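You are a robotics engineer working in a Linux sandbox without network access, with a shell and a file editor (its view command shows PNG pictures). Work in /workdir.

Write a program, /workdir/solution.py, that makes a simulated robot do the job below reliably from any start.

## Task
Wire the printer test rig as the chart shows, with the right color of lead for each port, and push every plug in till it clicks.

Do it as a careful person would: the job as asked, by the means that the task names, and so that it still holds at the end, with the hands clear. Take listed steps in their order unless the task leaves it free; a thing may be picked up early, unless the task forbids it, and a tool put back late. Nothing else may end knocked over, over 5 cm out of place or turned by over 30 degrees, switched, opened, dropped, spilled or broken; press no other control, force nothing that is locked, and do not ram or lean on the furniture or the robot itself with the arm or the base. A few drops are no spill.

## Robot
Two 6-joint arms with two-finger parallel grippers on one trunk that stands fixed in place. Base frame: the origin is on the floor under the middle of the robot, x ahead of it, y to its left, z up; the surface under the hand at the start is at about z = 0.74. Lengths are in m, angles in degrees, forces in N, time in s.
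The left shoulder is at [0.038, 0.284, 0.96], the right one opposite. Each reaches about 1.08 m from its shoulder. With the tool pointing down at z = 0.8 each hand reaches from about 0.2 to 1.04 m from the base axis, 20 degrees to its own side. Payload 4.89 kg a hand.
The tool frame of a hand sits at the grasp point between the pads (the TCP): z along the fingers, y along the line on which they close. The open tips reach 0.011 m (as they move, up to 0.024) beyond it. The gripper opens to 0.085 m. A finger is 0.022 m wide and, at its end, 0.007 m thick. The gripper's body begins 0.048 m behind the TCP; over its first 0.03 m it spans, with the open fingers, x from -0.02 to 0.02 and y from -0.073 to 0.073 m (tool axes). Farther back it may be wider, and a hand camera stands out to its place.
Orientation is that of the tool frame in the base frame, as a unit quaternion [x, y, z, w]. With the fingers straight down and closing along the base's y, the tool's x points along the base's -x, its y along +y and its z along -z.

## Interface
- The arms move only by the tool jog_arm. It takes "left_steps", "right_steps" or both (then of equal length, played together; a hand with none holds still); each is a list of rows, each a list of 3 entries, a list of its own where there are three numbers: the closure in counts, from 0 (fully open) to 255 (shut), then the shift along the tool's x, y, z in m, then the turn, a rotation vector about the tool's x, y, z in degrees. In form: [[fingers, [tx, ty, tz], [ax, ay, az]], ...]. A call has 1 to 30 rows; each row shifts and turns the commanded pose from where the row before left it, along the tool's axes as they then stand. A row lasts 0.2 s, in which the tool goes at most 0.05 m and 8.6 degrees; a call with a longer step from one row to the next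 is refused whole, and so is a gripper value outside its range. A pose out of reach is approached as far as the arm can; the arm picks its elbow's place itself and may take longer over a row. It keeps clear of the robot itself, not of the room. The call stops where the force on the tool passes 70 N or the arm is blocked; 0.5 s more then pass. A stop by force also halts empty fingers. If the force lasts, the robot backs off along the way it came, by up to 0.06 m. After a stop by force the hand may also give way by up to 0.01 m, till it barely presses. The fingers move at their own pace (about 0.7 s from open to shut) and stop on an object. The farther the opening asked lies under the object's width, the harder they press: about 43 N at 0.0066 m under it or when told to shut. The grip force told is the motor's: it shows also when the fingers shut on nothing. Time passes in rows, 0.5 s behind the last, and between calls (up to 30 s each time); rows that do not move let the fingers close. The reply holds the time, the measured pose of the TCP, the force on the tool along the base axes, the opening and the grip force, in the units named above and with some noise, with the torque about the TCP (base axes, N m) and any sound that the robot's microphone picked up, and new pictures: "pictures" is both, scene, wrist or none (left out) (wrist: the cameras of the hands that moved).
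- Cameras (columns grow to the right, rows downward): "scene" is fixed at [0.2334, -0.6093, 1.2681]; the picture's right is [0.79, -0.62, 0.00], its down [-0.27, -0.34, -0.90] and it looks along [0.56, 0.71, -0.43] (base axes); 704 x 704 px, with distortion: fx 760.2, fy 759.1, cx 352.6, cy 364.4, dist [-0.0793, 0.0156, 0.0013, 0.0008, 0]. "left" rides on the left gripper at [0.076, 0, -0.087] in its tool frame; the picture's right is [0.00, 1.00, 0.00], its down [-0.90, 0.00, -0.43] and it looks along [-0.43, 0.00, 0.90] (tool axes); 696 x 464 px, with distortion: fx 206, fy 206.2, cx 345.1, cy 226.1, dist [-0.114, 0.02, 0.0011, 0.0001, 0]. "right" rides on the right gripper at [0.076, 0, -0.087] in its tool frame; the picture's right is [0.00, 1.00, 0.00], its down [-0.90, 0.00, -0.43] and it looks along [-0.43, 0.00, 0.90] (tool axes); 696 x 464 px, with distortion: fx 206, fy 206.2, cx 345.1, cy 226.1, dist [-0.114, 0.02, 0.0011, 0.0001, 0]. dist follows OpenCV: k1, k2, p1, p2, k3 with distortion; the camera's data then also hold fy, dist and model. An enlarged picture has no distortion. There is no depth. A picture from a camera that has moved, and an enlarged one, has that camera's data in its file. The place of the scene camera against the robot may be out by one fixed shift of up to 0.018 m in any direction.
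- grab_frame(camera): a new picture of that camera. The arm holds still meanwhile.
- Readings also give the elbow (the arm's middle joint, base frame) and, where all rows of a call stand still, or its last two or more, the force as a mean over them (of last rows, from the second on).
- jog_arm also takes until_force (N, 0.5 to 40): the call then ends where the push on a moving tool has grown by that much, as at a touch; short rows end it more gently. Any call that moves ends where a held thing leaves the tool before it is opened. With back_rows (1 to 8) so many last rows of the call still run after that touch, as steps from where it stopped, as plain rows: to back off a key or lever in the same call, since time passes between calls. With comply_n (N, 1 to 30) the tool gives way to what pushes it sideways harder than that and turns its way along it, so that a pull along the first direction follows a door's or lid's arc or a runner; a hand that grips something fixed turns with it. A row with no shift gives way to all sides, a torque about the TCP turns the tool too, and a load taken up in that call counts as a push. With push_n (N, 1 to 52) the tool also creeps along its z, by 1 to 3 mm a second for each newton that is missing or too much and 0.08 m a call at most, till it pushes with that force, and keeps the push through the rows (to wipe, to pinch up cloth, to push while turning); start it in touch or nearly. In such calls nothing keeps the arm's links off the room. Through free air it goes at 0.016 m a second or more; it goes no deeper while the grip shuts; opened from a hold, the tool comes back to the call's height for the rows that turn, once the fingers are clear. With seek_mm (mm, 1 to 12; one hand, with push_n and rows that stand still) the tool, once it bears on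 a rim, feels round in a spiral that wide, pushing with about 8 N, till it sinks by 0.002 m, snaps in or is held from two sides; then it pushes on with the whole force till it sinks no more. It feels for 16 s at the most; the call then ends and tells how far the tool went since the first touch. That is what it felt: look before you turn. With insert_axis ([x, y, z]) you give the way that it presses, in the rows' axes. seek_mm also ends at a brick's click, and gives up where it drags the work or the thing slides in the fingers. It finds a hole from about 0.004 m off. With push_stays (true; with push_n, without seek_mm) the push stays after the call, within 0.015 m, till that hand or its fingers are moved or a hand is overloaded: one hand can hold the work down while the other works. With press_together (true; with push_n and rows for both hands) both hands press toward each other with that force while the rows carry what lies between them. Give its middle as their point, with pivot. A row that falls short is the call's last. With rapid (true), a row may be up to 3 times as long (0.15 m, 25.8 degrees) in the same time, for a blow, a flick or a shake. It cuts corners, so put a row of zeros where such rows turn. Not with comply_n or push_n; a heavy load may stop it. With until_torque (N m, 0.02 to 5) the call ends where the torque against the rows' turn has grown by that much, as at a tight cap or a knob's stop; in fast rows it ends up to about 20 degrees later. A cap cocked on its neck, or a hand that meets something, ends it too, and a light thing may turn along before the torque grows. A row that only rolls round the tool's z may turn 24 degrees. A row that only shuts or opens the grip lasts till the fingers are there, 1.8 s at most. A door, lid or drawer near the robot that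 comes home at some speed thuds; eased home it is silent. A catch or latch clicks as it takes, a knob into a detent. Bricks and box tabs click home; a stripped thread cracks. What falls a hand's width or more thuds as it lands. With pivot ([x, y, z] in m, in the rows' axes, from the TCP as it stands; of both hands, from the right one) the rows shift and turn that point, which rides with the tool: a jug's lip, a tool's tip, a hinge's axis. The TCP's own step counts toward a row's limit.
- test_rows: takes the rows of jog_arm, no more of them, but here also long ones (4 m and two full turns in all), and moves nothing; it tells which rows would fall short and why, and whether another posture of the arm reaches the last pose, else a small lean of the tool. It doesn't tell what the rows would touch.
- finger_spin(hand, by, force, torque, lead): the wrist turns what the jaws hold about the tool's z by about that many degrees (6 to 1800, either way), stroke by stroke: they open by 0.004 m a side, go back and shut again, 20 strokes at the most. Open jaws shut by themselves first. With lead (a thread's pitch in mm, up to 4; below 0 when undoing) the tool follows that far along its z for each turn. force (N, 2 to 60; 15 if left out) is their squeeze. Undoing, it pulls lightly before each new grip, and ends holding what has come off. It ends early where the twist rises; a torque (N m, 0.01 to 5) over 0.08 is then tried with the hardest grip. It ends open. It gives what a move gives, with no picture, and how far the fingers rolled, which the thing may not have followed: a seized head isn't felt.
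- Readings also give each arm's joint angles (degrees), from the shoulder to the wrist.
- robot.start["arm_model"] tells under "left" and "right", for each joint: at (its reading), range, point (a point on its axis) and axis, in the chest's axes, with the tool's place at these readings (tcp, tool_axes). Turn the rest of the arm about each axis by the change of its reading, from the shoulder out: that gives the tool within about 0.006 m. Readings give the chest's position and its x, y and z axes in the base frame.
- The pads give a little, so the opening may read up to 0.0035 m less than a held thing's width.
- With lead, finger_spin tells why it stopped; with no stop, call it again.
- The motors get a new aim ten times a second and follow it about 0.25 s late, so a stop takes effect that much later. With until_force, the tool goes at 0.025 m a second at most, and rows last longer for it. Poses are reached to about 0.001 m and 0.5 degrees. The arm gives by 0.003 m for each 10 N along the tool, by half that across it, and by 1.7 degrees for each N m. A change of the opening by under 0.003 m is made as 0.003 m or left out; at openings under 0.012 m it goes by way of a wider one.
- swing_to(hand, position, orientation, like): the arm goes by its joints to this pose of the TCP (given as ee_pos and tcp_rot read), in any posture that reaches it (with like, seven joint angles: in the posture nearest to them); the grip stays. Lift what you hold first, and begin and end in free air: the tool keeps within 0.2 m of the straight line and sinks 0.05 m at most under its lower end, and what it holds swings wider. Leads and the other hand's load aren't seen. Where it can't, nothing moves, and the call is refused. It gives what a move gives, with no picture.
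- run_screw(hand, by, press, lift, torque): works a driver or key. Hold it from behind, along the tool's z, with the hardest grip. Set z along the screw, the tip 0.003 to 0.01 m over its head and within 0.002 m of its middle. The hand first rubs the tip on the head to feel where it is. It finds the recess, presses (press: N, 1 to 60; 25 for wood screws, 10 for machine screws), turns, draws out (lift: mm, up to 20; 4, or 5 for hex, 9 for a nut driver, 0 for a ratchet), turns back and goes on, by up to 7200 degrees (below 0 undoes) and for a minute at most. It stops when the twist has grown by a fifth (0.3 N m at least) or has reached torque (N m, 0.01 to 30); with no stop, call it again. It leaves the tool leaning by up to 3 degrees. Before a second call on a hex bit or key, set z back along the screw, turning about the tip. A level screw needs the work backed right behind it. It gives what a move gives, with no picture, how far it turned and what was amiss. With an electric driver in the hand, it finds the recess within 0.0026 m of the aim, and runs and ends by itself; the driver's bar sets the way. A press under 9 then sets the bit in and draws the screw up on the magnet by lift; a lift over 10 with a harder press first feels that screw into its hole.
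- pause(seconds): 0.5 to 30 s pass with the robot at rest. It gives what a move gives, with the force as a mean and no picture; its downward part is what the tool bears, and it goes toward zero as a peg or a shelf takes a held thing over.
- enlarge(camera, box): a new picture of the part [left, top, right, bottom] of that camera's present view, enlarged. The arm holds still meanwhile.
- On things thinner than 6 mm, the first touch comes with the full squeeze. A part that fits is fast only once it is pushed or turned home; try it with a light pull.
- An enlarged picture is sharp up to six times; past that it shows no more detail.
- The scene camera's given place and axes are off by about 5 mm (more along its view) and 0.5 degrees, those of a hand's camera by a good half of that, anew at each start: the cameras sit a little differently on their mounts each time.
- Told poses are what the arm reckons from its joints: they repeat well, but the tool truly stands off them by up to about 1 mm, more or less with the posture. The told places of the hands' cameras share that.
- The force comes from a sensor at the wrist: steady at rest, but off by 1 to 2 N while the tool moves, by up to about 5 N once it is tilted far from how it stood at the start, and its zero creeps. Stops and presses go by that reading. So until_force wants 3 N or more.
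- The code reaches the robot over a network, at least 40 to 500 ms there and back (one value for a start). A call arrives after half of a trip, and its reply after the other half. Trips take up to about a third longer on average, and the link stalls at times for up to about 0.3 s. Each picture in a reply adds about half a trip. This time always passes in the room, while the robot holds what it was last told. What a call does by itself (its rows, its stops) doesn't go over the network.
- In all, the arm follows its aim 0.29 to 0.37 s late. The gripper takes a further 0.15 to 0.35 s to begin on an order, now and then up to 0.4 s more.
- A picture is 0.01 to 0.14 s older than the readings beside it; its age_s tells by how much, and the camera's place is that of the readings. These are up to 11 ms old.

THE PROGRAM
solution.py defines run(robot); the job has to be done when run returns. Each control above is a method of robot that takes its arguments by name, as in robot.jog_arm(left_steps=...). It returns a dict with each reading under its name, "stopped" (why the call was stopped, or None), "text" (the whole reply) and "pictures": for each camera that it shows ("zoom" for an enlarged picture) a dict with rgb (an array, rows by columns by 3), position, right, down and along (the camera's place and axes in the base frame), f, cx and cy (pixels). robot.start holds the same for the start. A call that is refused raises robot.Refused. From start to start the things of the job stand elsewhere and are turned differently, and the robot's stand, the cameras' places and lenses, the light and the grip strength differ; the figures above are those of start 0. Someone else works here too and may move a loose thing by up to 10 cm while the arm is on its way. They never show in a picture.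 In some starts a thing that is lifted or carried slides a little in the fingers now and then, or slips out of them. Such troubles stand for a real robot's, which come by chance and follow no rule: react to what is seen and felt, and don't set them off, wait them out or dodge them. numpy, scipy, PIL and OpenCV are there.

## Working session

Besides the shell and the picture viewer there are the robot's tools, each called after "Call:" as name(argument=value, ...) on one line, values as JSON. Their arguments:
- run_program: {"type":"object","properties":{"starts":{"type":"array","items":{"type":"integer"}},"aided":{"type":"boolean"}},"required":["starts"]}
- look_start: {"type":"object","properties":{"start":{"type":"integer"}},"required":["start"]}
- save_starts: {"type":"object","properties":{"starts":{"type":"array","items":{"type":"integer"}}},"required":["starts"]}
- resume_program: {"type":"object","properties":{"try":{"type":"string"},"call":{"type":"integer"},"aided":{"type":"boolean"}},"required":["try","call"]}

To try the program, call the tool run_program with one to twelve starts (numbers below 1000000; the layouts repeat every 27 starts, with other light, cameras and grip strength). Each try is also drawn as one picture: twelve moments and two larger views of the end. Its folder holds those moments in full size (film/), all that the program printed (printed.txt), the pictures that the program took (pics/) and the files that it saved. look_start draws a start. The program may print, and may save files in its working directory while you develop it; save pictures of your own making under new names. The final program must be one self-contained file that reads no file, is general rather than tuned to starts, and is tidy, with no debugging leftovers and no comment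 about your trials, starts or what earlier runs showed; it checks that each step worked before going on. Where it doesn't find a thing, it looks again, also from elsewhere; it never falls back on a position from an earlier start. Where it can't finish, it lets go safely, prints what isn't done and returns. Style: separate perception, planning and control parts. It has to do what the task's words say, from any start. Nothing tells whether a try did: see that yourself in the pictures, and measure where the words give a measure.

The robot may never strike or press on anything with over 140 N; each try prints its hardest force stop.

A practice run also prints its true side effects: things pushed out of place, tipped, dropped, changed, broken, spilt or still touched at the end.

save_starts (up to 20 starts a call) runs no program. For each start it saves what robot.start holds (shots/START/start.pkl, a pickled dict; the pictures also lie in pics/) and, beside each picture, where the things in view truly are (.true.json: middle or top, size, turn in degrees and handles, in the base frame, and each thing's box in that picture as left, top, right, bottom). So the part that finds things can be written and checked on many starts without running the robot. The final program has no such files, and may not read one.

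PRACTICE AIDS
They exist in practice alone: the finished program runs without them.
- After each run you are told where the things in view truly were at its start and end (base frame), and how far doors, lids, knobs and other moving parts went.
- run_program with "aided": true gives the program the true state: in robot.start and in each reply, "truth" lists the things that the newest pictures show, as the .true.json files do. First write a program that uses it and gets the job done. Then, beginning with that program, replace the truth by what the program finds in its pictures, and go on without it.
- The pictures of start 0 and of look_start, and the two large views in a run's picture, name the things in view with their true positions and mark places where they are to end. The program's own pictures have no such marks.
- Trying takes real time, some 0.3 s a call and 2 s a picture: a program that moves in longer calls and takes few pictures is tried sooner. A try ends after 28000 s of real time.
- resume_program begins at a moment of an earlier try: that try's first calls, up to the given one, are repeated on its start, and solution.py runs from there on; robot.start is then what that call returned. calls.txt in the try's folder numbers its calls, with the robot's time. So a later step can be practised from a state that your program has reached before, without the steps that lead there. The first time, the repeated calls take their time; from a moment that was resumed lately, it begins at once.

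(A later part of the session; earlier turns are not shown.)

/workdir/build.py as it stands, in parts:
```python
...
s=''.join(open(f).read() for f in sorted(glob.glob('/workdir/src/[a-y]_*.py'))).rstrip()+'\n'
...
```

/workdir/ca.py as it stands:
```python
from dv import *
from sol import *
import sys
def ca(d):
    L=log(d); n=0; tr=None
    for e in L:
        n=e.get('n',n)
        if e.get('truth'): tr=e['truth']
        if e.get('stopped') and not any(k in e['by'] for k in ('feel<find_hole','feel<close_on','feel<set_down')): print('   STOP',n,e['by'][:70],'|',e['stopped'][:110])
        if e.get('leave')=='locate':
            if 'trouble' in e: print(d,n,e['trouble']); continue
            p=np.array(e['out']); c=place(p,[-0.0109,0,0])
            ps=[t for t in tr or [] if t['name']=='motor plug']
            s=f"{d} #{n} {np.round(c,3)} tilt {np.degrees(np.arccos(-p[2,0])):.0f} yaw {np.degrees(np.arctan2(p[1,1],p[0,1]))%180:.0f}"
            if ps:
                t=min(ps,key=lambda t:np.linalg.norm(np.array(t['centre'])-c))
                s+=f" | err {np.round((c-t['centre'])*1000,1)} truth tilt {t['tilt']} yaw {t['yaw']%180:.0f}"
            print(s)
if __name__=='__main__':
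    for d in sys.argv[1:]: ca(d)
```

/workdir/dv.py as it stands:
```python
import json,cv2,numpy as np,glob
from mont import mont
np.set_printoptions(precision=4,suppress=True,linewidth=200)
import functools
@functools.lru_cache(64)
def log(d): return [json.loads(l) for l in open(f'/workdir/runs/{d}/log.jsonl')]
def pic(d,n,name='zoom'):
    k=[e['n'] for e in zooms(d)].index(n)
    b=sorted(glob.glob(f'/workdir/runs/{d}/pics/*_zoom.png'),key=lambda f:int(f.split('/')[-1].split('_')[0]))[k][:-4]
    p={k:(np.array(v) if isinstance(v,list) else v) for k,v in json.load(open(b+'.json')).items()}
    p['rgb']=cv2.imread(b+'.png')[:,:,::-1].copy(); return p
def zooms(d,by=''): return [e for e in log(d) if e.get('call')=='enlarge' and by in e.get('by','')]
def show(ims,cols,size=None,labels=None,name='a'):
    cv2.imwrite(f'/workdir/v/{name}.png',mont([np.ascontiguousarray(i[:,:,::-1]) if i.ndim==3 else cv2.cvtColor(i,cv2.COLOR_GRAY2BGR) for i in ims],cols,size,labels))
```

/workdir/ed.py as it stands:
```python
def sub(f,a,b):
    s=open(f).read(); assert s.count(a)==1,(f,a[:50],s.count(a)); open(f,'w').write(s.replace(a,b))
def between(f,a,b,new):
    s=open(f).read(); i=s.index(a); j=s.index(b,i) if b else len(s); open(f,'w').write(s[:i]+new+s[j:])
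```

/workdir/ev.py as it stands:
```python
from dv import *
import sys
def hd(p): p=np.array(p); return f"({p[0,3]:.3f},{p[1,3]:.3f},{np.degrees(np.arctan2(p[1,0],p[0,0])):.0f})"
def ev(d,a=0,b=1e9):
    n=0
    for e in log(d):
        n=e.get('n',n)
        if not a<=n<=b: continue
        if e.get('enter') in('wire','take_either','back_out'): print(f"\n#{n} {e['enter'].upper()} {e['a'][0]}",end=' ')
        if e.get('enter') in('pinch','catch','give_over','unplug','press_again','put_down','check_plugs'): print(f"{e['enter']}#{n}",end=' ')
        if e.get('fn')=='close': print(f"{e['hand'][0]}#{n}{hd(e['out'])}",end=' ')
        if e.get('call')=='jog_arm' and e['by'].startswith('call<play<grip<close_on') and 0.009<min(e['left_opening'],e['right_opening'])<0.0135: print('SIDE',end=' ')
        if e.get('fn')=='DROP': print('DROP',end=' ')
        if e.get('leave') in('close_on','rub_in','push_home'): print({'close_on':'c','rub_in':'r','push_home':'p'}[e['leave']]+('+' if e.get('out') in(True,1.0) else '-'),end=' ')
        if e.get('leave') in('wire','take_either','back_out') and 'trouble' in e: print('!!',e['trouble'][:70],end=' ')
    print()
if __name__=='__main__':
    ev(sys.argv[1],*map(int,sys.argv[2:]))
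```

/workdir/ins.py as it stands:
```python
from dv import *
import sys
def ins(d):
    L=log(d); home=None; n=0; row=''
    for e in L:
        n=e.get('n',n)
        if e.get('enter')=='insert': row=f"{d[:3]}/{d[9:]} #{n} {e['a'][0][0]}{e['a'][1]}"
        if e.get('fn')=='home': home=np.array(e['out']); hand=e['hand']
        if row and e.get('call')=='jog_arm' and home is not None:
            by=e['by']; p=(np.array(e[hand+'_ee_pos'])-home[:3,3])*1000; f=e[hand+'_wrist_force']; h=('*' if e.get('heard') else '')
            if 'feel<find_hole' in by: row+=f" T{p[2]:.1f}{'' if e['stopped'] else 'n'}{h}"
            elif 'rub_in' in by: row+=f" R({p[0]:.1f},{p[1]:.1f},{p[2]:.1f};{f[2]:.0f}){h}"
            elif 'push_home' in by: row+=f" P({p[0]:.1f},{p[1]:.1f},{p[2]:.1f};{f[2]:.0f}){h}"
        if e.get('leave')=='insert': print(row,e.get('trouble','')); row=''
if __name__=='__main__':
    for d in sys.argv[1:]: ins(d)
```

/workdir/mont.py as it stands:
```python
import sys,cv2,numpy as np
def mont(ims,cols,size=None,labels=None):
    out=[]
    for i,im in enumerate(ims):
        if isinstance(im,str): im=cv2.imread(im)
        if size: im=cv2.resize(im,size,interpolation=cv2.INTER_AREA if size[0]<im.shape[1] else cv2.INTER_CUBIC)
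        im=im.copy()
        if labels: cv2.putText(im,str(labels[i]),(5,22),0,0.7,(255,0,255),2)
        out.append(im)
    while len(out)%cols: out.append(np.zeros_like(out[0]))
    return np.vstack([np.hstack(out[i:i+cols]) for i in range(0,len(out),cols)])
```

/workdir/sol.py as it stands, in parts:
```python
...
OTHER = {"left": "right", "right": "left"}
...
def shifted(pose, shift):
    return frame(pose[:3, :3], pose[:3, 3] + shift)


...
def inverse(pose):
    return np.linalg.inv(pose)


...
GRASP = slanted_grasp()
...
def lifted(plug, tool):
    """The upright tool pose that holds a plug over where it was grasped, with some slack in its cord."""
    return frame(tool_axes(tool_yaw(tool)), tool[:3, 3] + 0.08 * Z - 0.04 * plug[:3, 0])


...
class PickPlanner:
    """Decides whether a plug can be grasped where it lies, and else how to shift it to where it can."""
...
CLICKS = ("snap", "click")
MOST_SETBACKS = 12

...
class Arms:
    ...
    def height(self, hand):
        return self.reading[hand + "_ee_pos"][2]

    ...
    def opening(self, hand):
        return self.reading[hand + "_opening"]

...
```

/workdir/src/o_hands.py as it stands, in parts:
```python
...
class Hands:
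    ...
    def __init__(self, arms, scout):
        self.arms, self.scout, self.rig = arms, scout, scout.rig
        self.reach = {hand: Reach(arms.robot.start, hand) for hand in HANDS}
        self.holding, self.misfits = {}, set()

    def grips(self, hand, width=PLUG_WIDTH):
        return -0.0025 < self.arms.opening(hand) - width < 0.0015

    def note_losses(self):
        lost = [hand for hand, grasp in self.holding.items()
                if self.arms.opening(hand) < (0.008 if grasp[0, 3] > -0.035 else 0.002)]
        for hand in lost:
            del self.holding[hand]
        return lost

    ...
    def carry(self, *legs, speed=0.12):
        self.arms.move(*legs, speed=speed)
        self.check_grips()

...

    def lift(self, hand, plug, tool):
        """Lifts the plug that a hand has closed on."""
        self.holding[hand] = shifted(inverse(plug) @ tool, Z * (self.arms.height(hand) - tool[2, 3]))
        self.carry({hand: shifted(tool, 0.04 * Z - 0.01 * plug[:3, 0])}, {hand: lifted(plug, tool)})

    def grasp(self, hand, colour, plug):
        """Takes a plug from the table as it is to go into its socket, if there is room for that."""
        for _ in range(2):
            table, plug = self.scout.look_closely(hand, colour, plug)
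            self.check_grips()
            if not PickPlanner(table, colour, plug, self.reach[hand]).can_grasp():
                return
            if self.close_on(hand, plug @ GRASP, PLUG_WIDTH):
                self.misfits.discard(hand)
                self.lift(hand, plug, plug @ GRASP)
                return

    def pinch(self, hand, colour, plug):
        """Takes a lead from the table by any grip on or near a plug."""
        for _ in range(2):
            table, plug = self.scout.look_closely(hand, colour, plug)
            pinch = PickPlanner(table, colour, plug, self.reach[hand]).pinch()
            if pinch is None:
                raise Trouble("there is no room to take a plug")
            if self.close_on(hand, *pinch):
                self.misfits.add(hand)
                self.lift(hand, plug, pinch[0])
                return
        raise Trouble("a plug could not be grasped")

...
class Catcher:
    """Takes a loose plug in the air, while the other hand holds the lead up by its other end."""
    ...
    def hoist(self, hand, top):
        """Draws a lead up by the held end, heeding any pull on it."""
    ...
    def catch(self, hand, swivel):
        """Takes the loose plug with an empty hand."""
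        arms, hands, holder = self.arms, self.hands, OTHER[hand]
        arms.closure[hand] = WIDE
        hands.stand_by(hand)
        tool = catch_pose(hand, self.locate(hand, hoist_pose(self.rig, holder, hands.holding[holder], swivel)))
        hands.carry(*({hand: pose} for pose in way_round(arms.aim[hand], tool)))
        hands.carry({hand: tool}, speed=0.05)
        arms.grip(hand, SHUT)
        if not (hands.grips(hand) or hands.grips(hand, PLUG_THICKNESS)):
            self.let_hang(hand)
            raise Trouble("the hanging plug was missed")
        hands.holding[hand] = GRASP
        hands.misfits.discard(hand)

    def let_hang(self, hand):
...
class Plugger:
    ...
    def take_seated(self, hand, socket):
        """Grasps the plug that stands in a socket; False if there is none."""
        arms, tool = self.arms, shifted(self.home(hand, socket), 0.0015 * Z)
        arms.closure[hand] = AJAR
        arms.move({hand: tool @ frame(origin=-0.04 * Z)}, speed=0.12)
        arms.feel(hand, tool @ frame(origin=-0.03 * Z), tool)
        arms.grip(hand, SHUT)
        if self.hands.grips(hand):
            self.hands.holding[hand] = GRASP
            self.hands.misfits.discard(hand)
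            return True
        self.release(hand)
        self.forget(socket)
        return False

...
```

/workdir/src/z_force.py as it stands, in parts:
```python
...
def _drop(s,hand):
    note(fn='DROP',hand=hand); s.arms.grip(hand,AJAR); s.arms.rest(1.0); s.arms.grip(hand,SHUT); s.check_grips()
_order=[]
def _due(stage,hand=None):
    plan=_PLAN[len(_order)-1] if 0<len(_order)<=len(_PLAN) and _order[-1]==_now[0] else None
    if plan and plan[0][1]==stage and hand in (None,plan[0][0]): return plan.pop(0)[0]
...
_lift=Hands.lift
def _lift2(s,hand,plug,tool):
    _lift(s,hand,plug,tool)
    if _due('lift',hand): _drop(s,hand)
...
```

```bash
cd /workdir && python - <<'E'
from ed import *
f='/workdir/src/o_hands.py'
sub(f,'self.holding, self.misfits = {}, set()','self.holding, self.widths, self.misfits = {}, {}, set()')
sub(f,'return -0.0025 < self.arms.opening','return -0.003 < self.arms.opening')
between(f,'    def note_losses','        for hand in lost:','''    def note_hold(self, hand, grasp, fit=True):
        self.holding[hand], self.widths[hand] = grasp, self.arms.opening(hand)
        (self.misfits.discard if fit else self.misfits.add)(hand)

    def note_losses(self):
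        lost = [hand for hand in self.holding if self.arms.opening(hand) < 0.6 * self.widths[hand]]
''')
between(f,'    def lift(','    def grasp(','''    def lift(self, hand, plug, tool, fit):
        """Lifts the plug that a hand has closed on."""
        self.note_hold(hand, inverse(plug) @ shifted(tool, Z * (self.arms.height(hand) - tool[2, 3])), fit)
        self.carry({hand: shifted(tool, 0.04 * Z - 0.01 * plug[:3, 0])}, {hand: lifted(plug, tool)})

''')
sub(f,'''                self.misfits.discard(hand)
                self.lift(hand, plug, plug @ GRASP)''','''                self.lift(hand, plug, plug @ GRASP, fit=True)''')
sub(f,'''                self.misfits.add(hand)
                self.lift(hand, plug, pinch[0])''','''                self.lift(hand, plug, pinch[0], fit=False)''')
sub(f,'''        hands.holding[hand] = GRASP
        hands.misfits.discard(hand)
''','''        hands.note_hold(hand, GRASP)
''')
sub(f,'''            self.hands.holding[hand] = GRASP
            self.hands.misfits.discard(hand)
''','''            self.hands.note_hold(hand, GRASP)
''')
f='/workdir/src/z_force.py'
sub(f,'''def _lift2(s,hand,plug,tool):
    _lift(s,hand,plug,tool)''','''def _lift2(s,hand,plug,tool,fit):
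    _lift(s,hand,plug,tool,fit)''')
between(f,'MOST_SETBACKS',None,"""_loc=Catcher.locate
def _loc2(s,hand,top):
    if _due('top',OTHER[hand]): s.hoist(OTHER[hand],top); _drop(s.hands,OTHER[hand])
    return _loc(s,hand,top)
Catcher.locate=_loc2
_cg=PickPlanner.can_grasp
def _cg2(s):
    plan=_PLAN[len(_order)-1] if 0<len(_order)<=len(_PLAN) and _order[-1]==s.colour else None
    return False if plan and plan[0][1] in('crowd','cord') else _cg(s)
PickPlanner.can_grasp=_cg2
_pp=PickPlanner.pinch
def _pp2(s):
    if _due('cord'):
        cl=s.clear; cnt=[0]
        def c(p,m): cnt[0]+=1; return cnt[0]>22 and cl(p,m)
        s.clear=c
    _due('crowd')
    return _pp(s)
PickPlanner.pinch=_pp2
MOST_SETBACKS=9
_PLAN=[[('right','lift'),('left','top')],[('left','cord')],[('left','carry'),('right','top')],[('left','crowd')]]
""")
E
python build.py z_dev.py z_force.py && python -c "import solution" && rm -f log.jsonl; python -m pyflakes sol.py 2>/dev/null; sed -n 1,140p src/o_hands.py
```

```text
# ----------------------------------------------------------------------------
# Control: handling the leads
# ----------------------------------------------------------------------------

class Hands:
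    """Takes plugs from the table, carries them and lays them down.

    holding has each busy hand's pose in its plug's frame; misfits are the hands whose plug will not go in as held.
    """

    def __init__(self, arms, scout):
        self.arms, self.scout, self.rig = arms, scout, scout.rig
        self.reach = {hand: Reach(arms.robot.start, hand) for hand in HANDS}
        self.holding, self.widths, self.misfits = {}, {}, set()

    def grips(self, hand, width=PLUG_WIDTH):
        return -0.003 < self.arms.opening(hand) - width < 0.0015

    def note_hold(self, hand, grasp, fit=True):
        self.holding[hand], self.widths[hand] = grasp, self.arms.opening(hand)
        (self.misfits.discard if fit else self.misfits.add)(hand)

    def note_losses(self):
        lost = [hand for hand in self.holding if self.arms.opening(hand) < 0.6 * self.widths[hand]]
        for hand in lost:
            del self.holding[hand]
        return lost

    def check_grips(self):
        lost = self.note_losses()
        if lost:
            raise Trouble(f"a plug slipped from the {lost[0]} hand")

    def carry(self, *legs, speed=0.12):
        self.arms.move(*legs, speed=speed)
        self.check_grips()

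    def close_on(self, hand, tool, width):
        """Lowers the hand and shuts it; True if it then holds the cord or plug of this width, or the plug on its side."""
        arms, widths = self.arms, (width, min(width, PLUG_THICKNESS))
        arms.closure[hand] = AJAR if width == PLUG_WIDTH else NARROW
        arms.travel(hand, shifted(tool, 0.022 * Z))
        arms.feel(hand, shifted(tool, 0.016 * Z), tool)
        if arms.height(hand) < tool[2, 3] + 0.002:
            arms.grip(hand, SHUT)
            if any(self.grips(hand, width) for width in widths):
                return True
            arms.grip(hand, AJAR)
        arms.move({hand: shifted(tool, 0.05 * Z)})
        return False

    def lift(self, hand, plug, tool, fit):
        """Lifts the plug that a hand has closed on."""
        self.note_hold(hand, inverse(plug) @ shifted(tool, Z * (self.arms.height(hand) - tool[2, 3])), fit)
        self.carry({hand: shifted(tool, 0.04 * Z - 0.01 * plug[:3, 0])}, {hand: lifted(plug, tool)})

    def grasp(self, hand, colour, plug):
        """Takes a plug from the table as it is to go into its socket, if there is room for that."""
        for _ in range(2):
            table, plug = self.scout.look_closely(hand, colour, plug)
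            self.check_grips()
            if not PickPlanner(table, colour, plug, self.reach[hand]).can_grasp():
                return
            if self.close_on(hand, plug @ GRASP, PLUG_WIDTH):
                self.lift(hand, plug, plug @ GRASP, fit=True)
                return

    def pinch(self, hand, colour, plug):
        """Takes a lead from the table by any grip on or near a plug."""
        for _ in range(2):
            table, plug = self.scout.look_closely(hand, colour, plug)
            pinch = PickPlanner(table, colour, plug, self.reach[hand]).pinch()
            if pinch is None:
                raise Trouble("there is no room to take a plug")
            if self.close_on(hand, *pinch):
                self.lift(hand, plug, pinch[0], fit=False)
                return
        raise Trouble("a plug could not be grasped")

    def stand_by(self, hand, aside=0.42):
        """Takes an empty hand out of the other's way."""
        self.arms.travel(hand, self.rig @ frame(tool_axes(), (-0.2, aside * SIDE[hand], 0.28)))

    def back_away(self, hand):
        """Takes a hand up and away from the rig and the table; an empty one opens first."""
        arms = self.arms
        if hand not in self.holding:
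            arms.grip(hand, AJAR)
        tool = arms.pose(hand)
        x, _, z = place(inverse(self.rig), tool[:3, 3])
        if z < 0.1 or (x > -0.11 and tool[2, 2] > -0.95):
            self.carry({hand: shifted(tool, 0.03 * Z)},
                       {hand: shifted(tool, self.rig[:3, :3] @ [min(-0.12 - x, 0), 0, max(0.14 - z, 0.05)])})

    def let_go(self):
        for hand in list(self.holding):
            self.arms.grip(hand, OPEN)
            del self.holding[hand]

    def badly_held(self):
        """The hands that have a plug in a pinch, by its flat sides, or so that it would not go in."""
        return [hand for hand in self.holding if hand in self.misfits or not self.grips(hand)]

    def put_down(self):
        """Lays what the hands hold on the table in front of the rig."""
        self.note_losses()
        spots = {hand: self.rig @ frame(tool_axes(-90 * SIDE[hand]), (-0.16, 0.15 * SIDE[hand], 0.1))
                 for hand in self.holding}
        if spots:
            self.carry({hand: carrying_pose(self.rig, hand, 0) for hand in spots}, spots)
        for hand, spot in spots.items():
            self.arms.feel(hand, shifted(spot, -0.072 * Z))
            self.arms.grip(hand, AJAR)
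            del self.holding[hand]
            self.arms.move({hand: shifted(spot, 0.08 * Z)})


class Catcher:
    """Takes a loose plug in the air, while the other hand holds the lead up by its other end."""

    def __init__(self, arms, hands, scout):
        self.arms, self.hands, self.scout, self.rig = arms, hands, scout, hands.rig

    def hoist(self, hand, top):
        """Draws a lead up by the held end, heeding any pull on it."""
        start, way = self.arms.aim[hand], [top]
        if start[2, 3] < top[2, 3] - 0.25:
            raised, low = shifted(start, 0.06 * Z), shifted(top, -0.37 * Z)
            way = [raised, halfway(raised, low), low, top]
        if self.arms.feel(hand, *way, force=10):
            self.hands.carry({hand: shifted(self.arms.aim[hand], -0.03 * Z)})
            raise Trouble("the cord caught on something")
        self.hands.check_grips()

    def locate(self, hand, top):
        """Lets the lead hang from a pose and finds its loose plug, by views with it and with it raised out of sight."""
        holder, yaws = OTHER[hand], (90, 45, 0)
        expected = hanging_point(top, self.hands.holding[holder])
        self.hoist(holder, shifted(top, 0.09 * Z))
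```

Call:
run_program(starts=[7,8,10,11], aided=true)

```text
start 7: the program ran to its end; ended at 909 s after 470 calls; force stops 0; side effects: none; picture: runs/021_start7/film.png
truly, at the start (base frame, m): motor lead middle [0.67, -0.015, 0.743]; motor plug middle [0.678, 0.208, 0.746], turned -2.0 degrees; motor plug middle [0.661, -0.239, 0.746], turned 178.0 degrees; motor lead middle [0.731, 0.054, 0.743]; motor plug middle [0.731, 0.277, 0.746], turned 0.0 degrees; motor plug middle [0.731, -0.17, 0.746], turned 180.0 degrees; motor lead middle [0.647, 0.094, 0.743]; motor plug middle [0.656, 0.317, 0.746], turned -3.0 degrees; motor plug middle [0.637, -0.129, 0.746], turned 177.0 degrees; motor lead middle [0.749, 0.113, 0.743]; motor plug middle [0.741, 0.336, 0.746], turned 2.0 degrees; motor plug middle [0.755, -0.11, 0.746], turned -178.0 degrees; motor lead middle [0.708, 0.121, 0.743]; motor plug middle [0.706, 0.345, 0.746], turned 1.0 degrees; motor plug middle [0.71, -0.102, 0.746], turned -179.0 degrees; knurled nut middle [0.74, 0.43, 0.747], turned -90.0 degrees
truly, at the end (base frame, m): motor lead middle [0.667, -0.035, 0.763]; motor plug middle [0.66, -0.076, 0.746], turned 142.0 degrees; motor plug middle [0.689, -0.07, 0.751], turned 10.0 degrees; motor lead middle [0.882, 0.199, 0.905]; motor plug middle [0.827, 0.285, 0.818], turned 89.0 degrees; motor plug middle [0.844, 0.122, 0.799], turned 90.0 degrees; motor lead middle [0.635, 0.053, 0.744]; motor plug middle [0.723, -0.059, 0.748], turned 84.0 degrees; motor plug middle [0.622, -0.039, 0.748], turned -37.0 degrees; motor lead middle [0.867, -0.021, 0.914]; motor plug middle [0.844, 0.058, 0.8], turned 90.0 degrees; motor plug middle [0.827, -0.105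, 0.818], turned 91.0 degrees; motor lead middle [0.708, 0.122, 0.743]; motor plug middle [0.706, 0.345, 0.746], turned 1.0 degrees; motor plug middle [0.711, -0.102, 0.746], turned -179.0 degrees; servo middle [0.712, -0.31, 0.749], turned -84.0 degrees
With the yellow lead, a plug slipped from the right hand.
With the yellow lead, a plug slipped from the left hand.
With the green lead, there is no room to take a plug.
With the blue lead, a plug slipped from the left hand.
With the blue lead, a plug slipped from the right hand.
With the blue lead, the hanging plug was not made out.
With the blue lead, the hanging plug was not made out.
With the blue lead, the hanging plug was not made out.
With the blue lead, the hanging plug was not made out.
With the blue lead, the hanging plug was not made out.
Not done: these leads are not wired: white, yellow, blue.

start 8: the program ran to its end; ended at 1117 s after 642 calls; force stops 0; side effects: rig yellow lead a on the floor; rig yellow lead b on the floor; rig white lead a on the floor; rig white lead b on the floor; picture: runs/021_start8/film.png
truly, at the start (base frame, m): motor lead middle [0.719, -0.143, 0.743]; motor plug middle [0.722, 0.081, 0.746], turned -1.0 degrees; motor plug middle [0.716, -0.366, 0.746], turned 179.0 degrees; motor lead middle [0.781, -0.096, 0.743]; motor plug middle [0.781, 0.127, 0.746], turned 0.0 degrees; motor plug middle [0.781, -0.32, 0.746], turned 180.0 degrees; motor lead middle [0.685, -0.082, 0.743]; motor plug middle [0.686, 0.141, 0.746], turned -1.0 degrees; motor plug middle [0.682, -0.306, 0.746], turned 179.0 degrees; motor lead middle [0.812, -0.06, 0.743]; motor plug middle [0.812, 0.163, 0.746], turned 0.0 degrees; motor plug middle [0.812, -0.284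, 0.746], turned 180.0 degrees; motor lead middle [0.744, -0.012, 0.743]; motor plug middle [0.752, 0.211, 0.746], turned -2.0 degrees; motor plug middle [0.736, -0.235, 0.746], turned 178.0 degrees; servo middle [0.762, -0.46, 0.749], turned -84.0 degrees
truly, at the end (base frame, m): motor lead middle [0.921, 0.032, 0.915]; motor plug middle [0.877, 0.07, 0.817], turned 89.0 degrees; motor plug middle [0.894, 0.004, 0.8], turned 89.0 degrees; motor lead middle [0.915, 0.048, 0.915]; motor plug middle [0.877, 0.135, 0.817], turned 90.0 degrees; motor plug middle [0.894, -0.028, 0.799], turned 90.0 degrees; motor lead middle [0.424, 0.228, 0.006]; motor plug middle [0.374, 0.015, 0.008], turned -91.0 degrees; motor plug middle [0.508, 0.434, 0.008], turned -108.0 degrees; motor lead middle [0.913, -0.173, 0.916]; motor plug middle [0.894, -0.092, 0.799], turned 89.0 degrees; motor plug middle [0.877, -0.255, 0.817], turned 90.0 degrees; motor lead middle [0.477, 0.175, 0.006]; motor plug middle [0.274, 0.235, 0.008], turned -80.0 degrees; motor plug middle [0.649, 0.249, 0.008], turned 164.0 degrees; servo middle [0.762, -0.46, 0.749], turned -84.0 degrees
truly, parts that move: mailer left front ear turns from 90 (shut) to 0 (open) degrees: -0 at the start, -0 to -0 on the way, 0 at the end; mailer left wall top turns from 90 (shut) to 0 (open) degrees: -0 at the start, -0.4 to -0 on the way, -0.2 at the end; mailer left inner wall turns from 90 (shut) to 0 (open) degrees: 0.2 at the start, -0 to 0.5 on the way, 0.3 at the end
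With the yellow lead, a plug slipped from the right hand.
With the yellow lead, a plug slipped from the left hand.
With the white lead, a plug slipped from the left hand.
With the white lead, a plug slipped from the right hand.
With the white lead, a hand did not get where it was sent.
With the white lead, the white plug is not where it was.
With the white lead, a plug could not be grasped.
With the white lead, a hand did not get where it was sent.
With the white lead, a hand did not get where it was sent.
Not done: these leads are not wired: white, yellow.

start 10: the program ran to its end; ended at 1286 s after 723 calls; force stops 0; side effects: rig white lead a on the floor; rig white lead b on the floor; picture: runs/021_start10/film.png
truly, at the start (base frame, m): motor lead middle [0.66, -0.011, 0.743]; motor plug middle [0.67, 0.212, 0.746], turned -4.0 degrees; motor plug middle [0.653, -0.235, 0.746], turned 178.0 degrees; motor lead middle [0.731, 0.054, 0.743]; motor plug middle [0.731, 0.277, 0.746], turned 0.0 degrees; motor plug middle [0.731, -0.17, 0.746], turned 180.0 degrees; motor lead middle [0.655, 0.151, 0.743]; motor plug middle [0.673, 0.374, 0.746], turned -5.0 degrees; motor plug middle [0.64, -0.071, 0.746], turned 176.0 degrees; motor lead middle [0.762, 0.09, 0.743]; motor plug middle [0.762, 0.313, 0.746], turned 0.0 degrees; motor plug middle [0.762, -0.134, 0.746], turned 180.0 degrees; motor lead middle [0.697, 0.084, 0.743]; motor plug middle [0.694, 0.308, 0.746], turned 1.0 degrees; motor plug middle [0.698, -0.139, 0.746], turned -179.0 degrees; knurled nut middle [0.74, 0.43, 0.747], turned -90.0 degrees
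truly, at the end (base frame, m): motor lead middle [0.875, 0.184, 0.913]; motor plug middle [0.827, 0.22, 0.818], turned 89.0 degrees; motor plug middle [0.844, 0.154, 0.8], turned 89.0 degrees; motor lead middle [0.867, 0.198, 0.914]; motor plug middle [0.827, 0.285, 0.818], turned 90.0 degrees; motor plug middle [0.844, 0.122, 0.799], turned 90.0 degrees; motor lead middle [0.854, -0.037, 0.905]; motor plug middle [0.844, 0.09, 0.8], turned 90.0 degrees; motor plug middle [0.827, -0.17, 0.817], turned 89.0 degrees; motor lead middle [0.907, -0.027, 0.86]; motor plug middle [0.844, 0.058, 0.799], turned 90.0 degrees; motor plug middle [0.827, -0.105, 0.817], turned 90.0 degrees; motor lead middle [0.259, -0.141, 0.007]; motor plug middle [0.069, -0.254, 0.008], turned -71.0 degrees; motor plug middle [0.468, -0.088, 0.008], turned -168.0 degrees; servo middle [0.712, -0.31, 0.749], turned -84.0 degrees
truly, parts that move: mailer left inner wall turns from 90 (shut) to 0 (open) degrees: -0 at the start, -0 to 0.5 on the way, 0.5 at the end; mailer left wall top turns from 90 (shut) to 0 (open) degrees: -0 at the start, -0.4 to 0.1 on the way, 0.1 at the end; mailer left back ear turns from 90 (shut) to 0 (open) degrees: 0 at the start, 0 to 0 on the way, 0 at the end
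With the white lead, a plug slipped from the left hand.
With the white lead, a plug slipped from the right hand.
With the green lead, a move was cut short (stopped in row 6 (left hand): the held thing left the tool; the commanded pose is now the measured one).
With the white lead, a hand did not get where it was sent.
With the white lead, a hand did not get where it was sent.
With the white lead, the white plug is not where it was.
With the white lead, a plug could not be grasped.
With the white lead, the white plug is not where it was.
With the white lead, the white plug is not where it was.
Not done: these leads are not wired: white.

start 11: the program ran to its end; ended at 1139 s after 567 calls; force stops 0; side effects: none; picture: runs/021_start11/film.png
truly, at the start (base frame, m): motor lead middle [0.721, 0.118, 0.743]; motor plug middle [0.731, 0.341, 0.746], turned -2.0 degrees; motor plug middle [0.711, -0.105, 0.746], turned 177.0 degrees; motor lead middle [0.762, -0.029, 0.743]; motor plug middle [0.774, 0.193, 0.746], turned 0.0 degrees; motor plug middle [0.733, -0.251, 0.746], turned 175.0 degrees; motor lead middle [0.704, 0.049, 0.743]; motor plug middle [0.71, 0.272, 0.746], turned -2.0 degrees; motor plug middle [0.696, -0.174, 0.746], turned 178.0 degrees; motor lead middle [0.797, 0.056, 0.743]; motor plug middle [0.791, 0.279, 0.746], turned 3.0 degrees; motor plug middle [0.798, -0.168, 0.746], turned -179.0 degrees; motor lead middle [0.752, 0.04, 0.743]; motor plug middle [0.75, 0.263, 0.746], turned 0.0 degrees; motor plug middle [0.767, -0.183, 0.746], turned -169.0 degrees; knurled nut middle [0.79, 0.38, 0.747], turned -90.0 degrees
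truly, at the end (base frame, m): motor lead middle [0.931, 0.134, 0.907]; motor plug middle [0.894, 0.104, 0.799], turned -90.0 degrees; motor plug middle [0.877, 0.17, 0.818], turned -90.0 degrees; motor lead middle [0.934, 0.152, 0.903]; motor plug middle [0.877, 0.235, 0.817], turned 90.0 degrees; motor plug middle [0.894, 0.072, 0.8], turned 91.0 degrees; motor lead middle [0.904, -0.088, 0.906]; motor plug middle [0.894, 0.04, 0.8], turned 90.0 degrees; motor plug middle [0.878, -0.22, 0.818], turned 90.0 degrees; motor lead middle [0.917, -0.071, 0.914]; motor plug middle [0.894, 0.008, 0.8], turned 90.0 degrees; motor plug middle [0.877, -0.155, 0.817], turned 89.0 degrees; motor lead middle [0.906, -0.053, 0.92]; motor plug middle [0.894, -0.024, 0.8], turned 90.0 degrees; motor plug middle [0.877, -0.09, 0.817], turned 90.0 degrees; servo middle [0.762, -0.36, 0.749], turned -84.0 degrees
With the blue lead, a plug slipped from the left hand.
With the blue lead, a plug slipped from the right hand.
With the red lead, a move was cut short (stopped in row 5 (left hand): the held thing left the tool; the commanded pose is now the measured one).
With the blue lead, a plug did not click into its socket.
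All leads are wired.
```

```bash
cd /workdir && for s in 7 8 10 11; do echo "== $s"; python ev.py 021_start$s; done; python ins.py 021_start7 021_start8 021_start10 021_start11 | cut -c1-200; python ca.py 021_start7 021_start8 021_start10 021_start11
```

```text
== 7

#30 WIRE yellow l#33(0.656,0.328,87) c+ r#40(0.636,-0.160,-95) c+ DROP !! a plug slipped from the right hand 
#47 BACK_OUT yellow 
#48 WIRE yellow catch#48 DROP !! a plug slipped from the left hand 
#57 BACK_OUT yellow 
#65 WIRE green l#68(0.741,0.347,90) r#71(0.756,-0.122,-88) pinch#72 l#75(0.741,0.347,90) !! there is no room to take a plug 
#75 BACK_OUT green 
#83 WIRE green l#86(0.741,0.347,90) c+ r#93(0.757,-0.141,-90) catch#93 r+ p+ r+ p+ 
#153 WIRE blue l#156(0.678,0.219,87) c+ r#163(0.660,-0.258,-95) c+ DROP !! a plug slipped from the left hand 
#171 BACK_OUT blue 
#172 WIRE blue catch#172 DROP !! a plug slipped from the right hand 
#182 BACK_OUT blue 
#190 WIRE red l#193(0.730,0.288,88) r#196(0.732,-0.181,-88) pinch#197 l#200(0.730,0.288,88) c+ catch#204 give_over#239 catch#243 r+ p+ r+ p+ 
#299 WIRE blue r#303(0.656,-0.073,169) c+ catch#307 !! the hanging plug was not made out 
#341 BACK_OUT blue 
#342 WIRE blue catch#342 !! the hanging plug was not made out 
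#370 BACK_OUT blue 
#371 WIRE blue catch#371 !! the hanging plug was not made out 
#399 BACK_OUT blue 
#400 WIRE blue catch#400 !! the hanging plug was not made out 
#428 BACK_OUT blue 
#429 WIRE blue catch#429 !! the hanging plug was not made out 
#457 BACK_OUT blue put_down#458 
== 8

#30 WIRE yellow l#33(0.687,0.152,88) c+ r#40(0.683,-0.335,-93) c+ DROP !! a plug slipped from the right hand 
#47 BACK_OUT yellow 
#48 WIRE yellow catch#48 DROP !! a plug slipped from the left hand 
#57 BACK_OUT yellow 
#65 WIRE blue l#68(0.711,0.091,95) r#71(0.717,-0.377,-96) pinch#72 l#75(0.711,0.091,95) c+ catch#79 give_over#114 catch#118 r+ p+ r+ p+ 
#174 WIRE white l#177(0.753,0.222,85) c+ r#184(0.736,-0.264,-95) c+ DROP !! a plug slipped from the left hand 
#192 BACK_OUT white 
#193 WIRE white catch#193 DROP !! a plug slipped from the right hand 
#203 BACK_OUT white 
#211 WIRE red l#214(0.789,0.138,85) r#217(0.782,-0.331,-90) pinch#218 l#221(0.789,0.138,85) c+ catch#225 give_over#260 catch#264 r+ p+ r+ p+ 
#320 WIRE green l#323(0.812,0.174,88) r#326(0.813,-0.295,-90) pinch#327 l#330(0.812,0.174,88) c+ catch#334 give_over#369 catch#373 r+ p+ r+ p+ 
#441 WIRE white r#445(0.851,-0.623,-73) c- r#453(0.850,-0.624,-73) c- r#462(0.729,-0.624,-108) c- r#470(0.731,-0.626,-105) c- pinch#476 !! a hand did not get where it was sent 
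#478 BACK_OUT white 
#486 WIRE white !! the white plug is not where it was 
#496 BACK_OUT white 
#516 WIRE white r#520(0.730,-0.626,-107) c- r#528(0.729,-0.627,-105) c- r#537(0.847,-0.626,-72) c- r#545(0.846,-0.627,-73) c- pinch#551 r#554(0.729,-0.628,-107) c- r#562(0.729,-0.628,-105) c- !! a plug could not be grasped 
#567 BACK_OUT white 
#576 WIRE white l#580(0.849,0.365,-82) c- l#586(0.855,0.361,-82) c- !! a hand did not get where it was sent 
#592 BACK_OUT white 
#612 WIRE white r#616(0.849,-0.627,-73) c- r#624(0.851,-0.627,-73) c- !! a hand did not get where it was sent 
#632 BACK_OUT white 
== 10

#30 WIRE yellow l#33(0.675,0.385,84) c+ r#40(0.638,-0.102,-95) catch#40 r+ p+ r+ p+ 
#100 WIRE blue l#103(0.671,0.224,85) r#106(0.652,-0.246,-93) pinch#107 l#110(0.671,0.224,85) c+ catch#114 give_over#149 catch#153 r+ p+ r+ p+ 
#209 WIRE white l#212(0.694,0.319,90) c+ r#219(0.698,-0.169,-92) c+ DROP !! a plug slipped from the left hand 
#227 BACK_OUT white 
#228 WIRE white catch#228 DROP !! a plug slipped from the right hand 
#238 BACK_OUT white 
#246 WIRE red l#249(0.731,0.289,90) r#252(0.731,-0.181,-90) pinch#253 l#256(0.731,0.289,90) c+ catch#260 give_over#295 catch#299 r+ p+ r+ p+ 
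#355 WIRE green l#358(0.762,0.325,93) r#361(0.762,-0.145,-90) pinch#362 l#365(0.762,0.324,92) c+ catch#369 give_over#404 catch#408 !! a move was cut short (stopped in row 6 (left hand): the held thing lef 
#441 BACK_OUT green 
#443 WIRE green catch#443 r+ p+ r+ p+ 
#505 WIRE white l#515(0.799,0.745,82) c- l#521(0.798,0.745,81) c- !! a hand did not get where it was sent 
#527 BACK_OUT white 
#535 WIRE white l#548(0.799,0.516,-82) c- l#554(0.801,0.515,-82) c- !! a hand did not get where it was sent 
#560 BACK_OUT white 
#568 WIRE white l#572(0.806,0.511,-81) c- !! the white plug is not where it was 
#584 BACK_OUT white 
#604 WIRE white r#611(0.800,-0.473,-75) c- r#619(0.800,-0.474,-75) c- r#628(0.803,-0.474,-75) c- r#636(0.804,-0.474,-75) c- pinch#642 r#645(0.805,-0.474,-75) c- r#653(0.806,-0.474,-75) c- !! a plug could not be grasped 
#658 BACK_OUT white 
#673 WIRE white !! the white plug is not where it was 
#686 BACK_OUT white 
#700 WIRE white !! the white plug is not where it was 
#713 BACK_OUT white 
== 11

#30 WIRE green l#33(0.790,0.291,92) c+ r#40(0.799,-0.198,-92) catch#40 r+ p+ r+ p+ 
#100 WIRE yellow l#103(0.710,0.284,88) r#106(0.696,-0.185,-93) pinch#107 l#110(0.710,0.284,88) c+ catch#114 give_over#149 catch#153 r+ p+ r+ p+ 
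#209 WIRE blue l#212(0.731,0.353,87) c+ r#219(0.710,-0.134,-95) c+ DROP !! a plug slipped from the left hand 
#227 BACK_OUT blue 
#228 WIRE blue catch#228 DROP !! a plug slipped from the right hand 
#238 BACK_OUT blue 
#246 WIRE white l#249(0.749,0.275,90) r#252(0.768,-0.192,-81) pinch#253 l#256(0.749,0.275,90) c+ catch#260 give_over#295 catch#299 r+ p+ r+ p+ 
#355 WIRE red l#358(0.785,0.205,82) c+ r#365(0.730,-0.280,-98) c+ !! a move was cut short (stopped in row 5 (left hand): the held thing lef 
#370 BACK_OUT red 
#371 WIRE red catch#371 r+ p+ r+ p+ 
#431 WIRE blue r#435(0.660,-0.094,-63) c+ catch#439 r+ p+ r- r+ p- unplug#494 !! a plug did not click into its socket 
#495 BACK_OUT blue unplug#498 
#503 WIRE blue give_over#503 catch#507 r+ p+ r+ p+ check_plugs#557 
021/7 #129 l3 T8.7 R(-0.0,-0.1,5.2;9) P(-0.1,-0.4,0.1;14)* P(0.3,-0.4,0.5;-2) 
021/7 #138 r8 T9.3 R(-0.2,0.5,5.2;11) P(-0.4,0.7,0.3;16)* P(0.1,0.7,0.7;1) 
021/7 #275 l5 T10.1 R(-0.4,0.0,6.0;9) P(-0.4,0.2,0.8;17)* P(0.0,0.3,1.2;0) 
021/7 #284 r1 T8.1 R(-0.6,0.1,4.8;13) P(-0.5,0.2,0.1;15)* P(-0.1,0.3,0.4;3) 
021/8 #150 l6 T9.4 R(-0.2,-0.1,5.9;13) P(-0.2,-0.2,0.9;15)* P(0.0,-0.2,1.2;1) 
021/8 #159 r0 T9.3 R(-1.0,0.1,5.6;12) P(-0.7,0.1,0.6;15)* P(-0.3,0.0,0.9;1) 
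021/8 #296 l5 T8.2 R(-0.3,-0.0,4.3;13) P(-0.4,-0.1,-0.5;18)* P(-0.0,-0.1,-0.2;2) 
021/8 #305 r1 T7.9 R(-0.3,0.3,5.0;13) P(-0.1,0.1,0.3;17)* P(0.3,0.0,0.7;1) 
021/8 #405 l3 T7.5 R(0.2,-0.0,4.7;14) P(-0.0,0.1,0.3;17)* P(0.3,0.3,0.6;1) 
021/8 #414 r8 T8.3 R(0.2,-0.3,4.5;13) P(-0.0,-0.1,0.2;17)* P(0.4,-0.1,0.5;1) 
021/10 #76 l2 T7.6 R(-0.6,-0.8,4.0;14) P(-0.9,-1.0,-1.0;18)* P(-0.5,-1.1,-0.7;4) 
021/10 #85 r9 T8.1 R(-0.6,0.5,4.5;14) P(-0.4,0.6,0.2;16)* P(0.0,0.6,0.6;2) 
021/10 #185 l6 T8.7 R(-0.6,-0.3,4.1;14) P(-0.4,-0.4,-0.5;17)* P(0.1,-0.4,-0.1;4) 
021/10 #194 r0 T8.1 R(0.3,0.0,4.6;11) P(-0.0,0.3,-0.6;14)* P(0.3,0.3,-0.3;1) 
021/10 #331 l5 T10.7 R(0.4,-0.5,6.3;13) P(0.2,-0.5,1.6;18)* P(0.7,-0.5,2.0;1) 
021/10 #340 r1 T8.3 R(-0.0,0.2,4.6;10) P(-0.2,0.1,-0.4;15)* P(0.2,0.1,-0.1;1) 
021/10 #440 l3 a move was cut short (stopped in row 6 (left hand): the held thing left the tool; the commanded pose is now the measured one)
021/10 #481 l3 T9.2 R(-0.8,-0.0,4.5;14) P(-0.8,-0.0,0.0;16)* P(-0.5,-0.0,0.3;4) 
021/10 #490 r8 T7.0 R(-0.6,0.1,4.0;14) P(-0.5,0.3,-0.3;17)* P(-0.0,0.3,0.0;3) 
021/11 #76 l3 T8.1 R(0.7,0.1,4.2;10) P(0.9,0.1,-0.8;15)* P(1.3,0.2,-0.5;1) 
021/11 #85 r8 T8.6 R(-0.8,-0.2,5.1;14) P(-0.8,-0.5,0.5;17)* P(-0.5,-0.5,0.8;2) 
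021/11 #185 l2 T9.3 R(-0.6,-0.2,5.5;11) P(-0.6,-0.3,0.4;15)* P(-0.2,-0.2,0.7;2) 
021/11 #194 r9 T8.7 R(0.7,-0.1,5.0;14) P(0.6,0.0,0.4;18)* P(1.1,0.0,0.8;4) 
021/11 #331 l4 T9.6 R(-0.7,-0.3,5.6;11) P(-0.6,-0.5,0.5;14)* P(-0.3,-0.5,0.8;2) 
021/11 #340 r7 T9.2 R(-0.7,-0.1,5.2;14) P(-0.6,0.1,0.4;16)* P(-0.2,0.0,0.7;3) 
021/11 #407 l5 T9.0 R(-0.8,0.0,5.0;11) P(-0.8,0.3,0.3;15)* P(-0.4,0.4,0.7;0) 
021/11 #416 r1 T7.8 R(-0.5,0.1,4.0;12) P(-0.6,0.3,-1.2;14)* P(-0.2,0.4,-0.7;2) 
021/11 #475 l6 T8.0 R(-0.1,-0.1,4.7;13) P(-0.0,0.1,0.2;16)* P(0.3,0.1,0.6;0) 
021/11 #484 r0 T10.1 R(0.0,-0.1,9.8;16) R(2.7,-0.4,7.5;14) P(2.6,-0.3,6.7;21) P(2.7,-0.1,5.4;30) P(3.0,-0.0,4.3;33) P(3.7,-0.1,3.6;-1) a plug did not click into its socket
021/11 #539 l6 T7.9 R(-0.1,-0.4,5.0;13) P(-0.3,-0.5,1.2;16)* P(0.2,-0.4,1.7;-0) 
021/11 #548 r0 T9.6 R(-0.9,-0.0,5.3;11) P(-0.7,-0.1,0.2;16)* P(-0.3,-0.1,0.5;4) 
021_start7 #125 [0.67  0.036 0.882] tilt 2 yaw 122 | err [ 0.9 -0.2  1.4] truth tilt 2 yaw 124
021_start7 #236 [0.7   0.054 0.865] tilt 2 yaw 121 | err [ 1.  -1.2  1.2] truth tilt 2 yaw 122
021_start7 #271 [ 0.669 -0.036  0.886] tilt 7 yaw 62 | err [-1.1 -0.2  0.6] truth tilt 8 yaw 58
021_start7 341 the hanging plug was not made out
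021_start7 370 the hanging plug was not made out
021_start7 399 the hanging plug was not made out
021_start7 428 the hanging plug was not made out
021_start7 457 the hanging plug was not made out
   STOP 460 call<play<feel<put_down<g<insist<attempt<work | stopped in row 13 (right hand): the force on the tool changed by as much as was asked; the commanded pose now 
021_start8 #111 [0.753 0.059 0.907] tilt 2 yaw 40 | err [0.8 0.4 0.9] truth tilt 2 yaw 41
021_start8 #146 [ 0.717 -0.039  0.887] tilt 2 yaw 63 | err [-0.4 -0.2  1.2] truth tilt 2 yaw 61
021_start8 #257 [0.751 0.055 0.877] tilt 2 yaw 122 | err [0.5 1.  1.1] truth tilt 2 yaw 121
021_start8 #292 [ 0.719 -0.038  0.888] tilt 3 yaw 58 | err [0.4 0.3 0.7] truth tilt 2 yaw 59
021_start8 #366 [0.745 0.053 0.867] tilt 2 yaw 119 | err [ 1.3 -0.   0.8] truth tilt 2 yaw 121
021_start8 #401 [ 0.718 -0.039  0.887] tilt 2 yaw 59 | err [-0.   0.4  0.9] truth tilt 2 yaw 58
021_start10 #72 [0.668 0.039 0.883] tilt 1 yaw 122 | err [-0.8 -0.1  0.4] truth tilt 1 yaw 122
021_start10 #146 [0.703 0.061 0.906] tilt 3 yaw 109 | err [-0.5 -0.2  0.8] truth tilt 2 yaw 110
021_start10 #181 [ 0.67  -0.037  0.886] tilt 3 yaw 62 | err [0.  0.8 0.5] truth tilt 4 yaw 59
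021_start10 #292 [0.696 0.055 0.863] tilt 2 yaw 120 | err [0.3 0.1 0.3] truth tilt 2 yaw 121
021_start10 #327 [ 0.669 -0.036  0.886] tilt 1 yaw 61 | err [-0.1  1.   0.1] truth tilt 1 yaw 58
021_start10 #401 [0.692 0.052 0.866] tilt 2 yaw 120 | err [ 0.4 -0.6  1.1] truth tilt 2 yaw 121
021_start10 #436 [ 0.669 -0.038  0.884] tilt 2 yaw 61 | err [0.7 1.2 0.3] truth tilt 2 yaw 59
   STOP 441 call<play<move<carry<insert<g<wire<g<attempt<work | stopped in row 6 (left hand): the held thing left the tool; the commanded pose is now the measured one
021_start10 #477 [ 0.678 -0.061  0.883] tilt 1 yaw 84 | err [-0.1  0.7  0.7] truth tilt 2 yaw 84
021_start11 #72 [0.717 0.036 0.883] tilt 2 yaw 121 | err [0.  0.1 0.6] truth tilt 2 yaw 123
021_start11 #146 [0.749 0.058 0.907] tilt 2 yaw 27 | err [-0.2  0.8  0.6] truth tilt 2 yaw 28
021_start11 #181 [ 0.721 -0.038  0.881] tilt 2 yaw 60 | err [-0.5  1.  -0.3] truth tilt 2 yaw 59
021_start11 #292 [0.744 0.052 0.865] tilt 3 yaw 119 | err [0.7 0.2 0.5] truth tilt 2 yaw 121
021_start11 #327 [ 0.72  -0.037  0.884] tilt 2 yaw 64 | err [0.  1.1 0. ] truth tilt 2 yaw 57
   STOP 370 call<play<move<carry<wire<g<attempt<work | stopped in row 5 (left hand): the held thing left the tool; the commanded pose is now the measured one
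021_start11 #403 [ 0.72  -0.041  0.881] tilt 6 yaw 64 | err [-0.3  1.1 -0.3] truth tilt 6 yaw 63
021_start11 #471 [ 0.716 -0.051  0.882] tilt 15 yaw 74 | err [ 0.2  0.5 -0. ] truth tilt 15 yaw 73
021_start11 #535 [0.719 0.039 0.886] tilt 4 yaw 118 | err [-0.6  1.1  0.4] truth tilt 4 yaw 119
```

View /workdir/runs/021_start8/film.png

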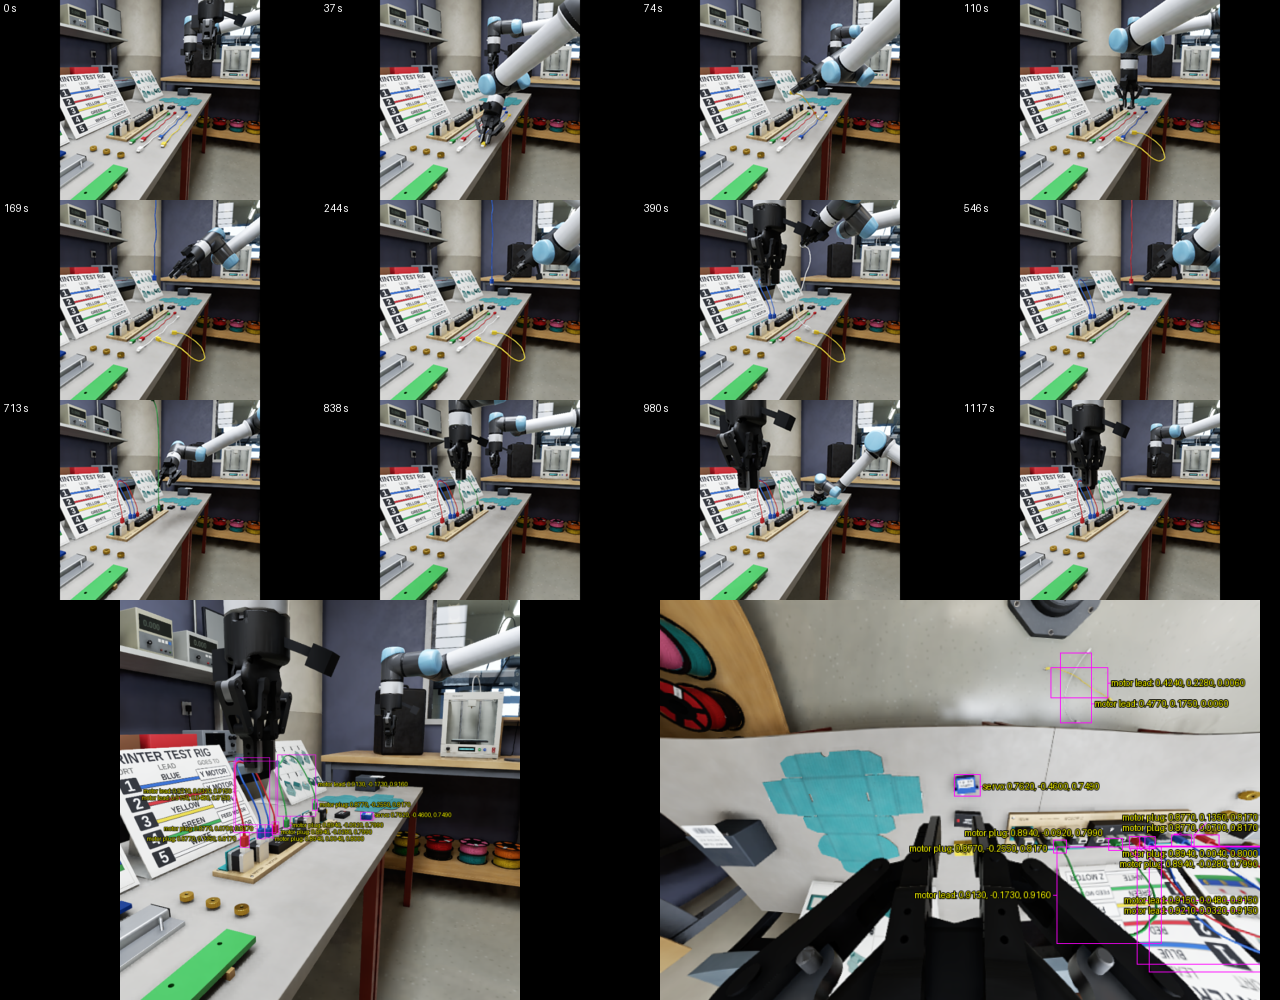

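```bash
cd /workdir && python - <<'E'
from dv import *
d='021_start7'
zs=[e['n'] for e in zooms(d) if 299<=e['n']<=370]; print(zs)
ns=[303]+zs[1:7]+[zs[-1]]
ims=[pic(d,n)['rgb'] for n in ns]; lab=[str(n) for n in ns]
for d,n in (('021_start8',445),('021_start8',462),('021_start10',548),('021_start10',611)):
    ims.append(pic(d,n)['rgb']); lab.append(f'{d[4:]} {n}')
show(ims,4,(480,320),lab)
E
```

```text
[299, 303, 319, 323, 327, 333, 337, 341, 348, 352, 356, 362, 366, 370]
```

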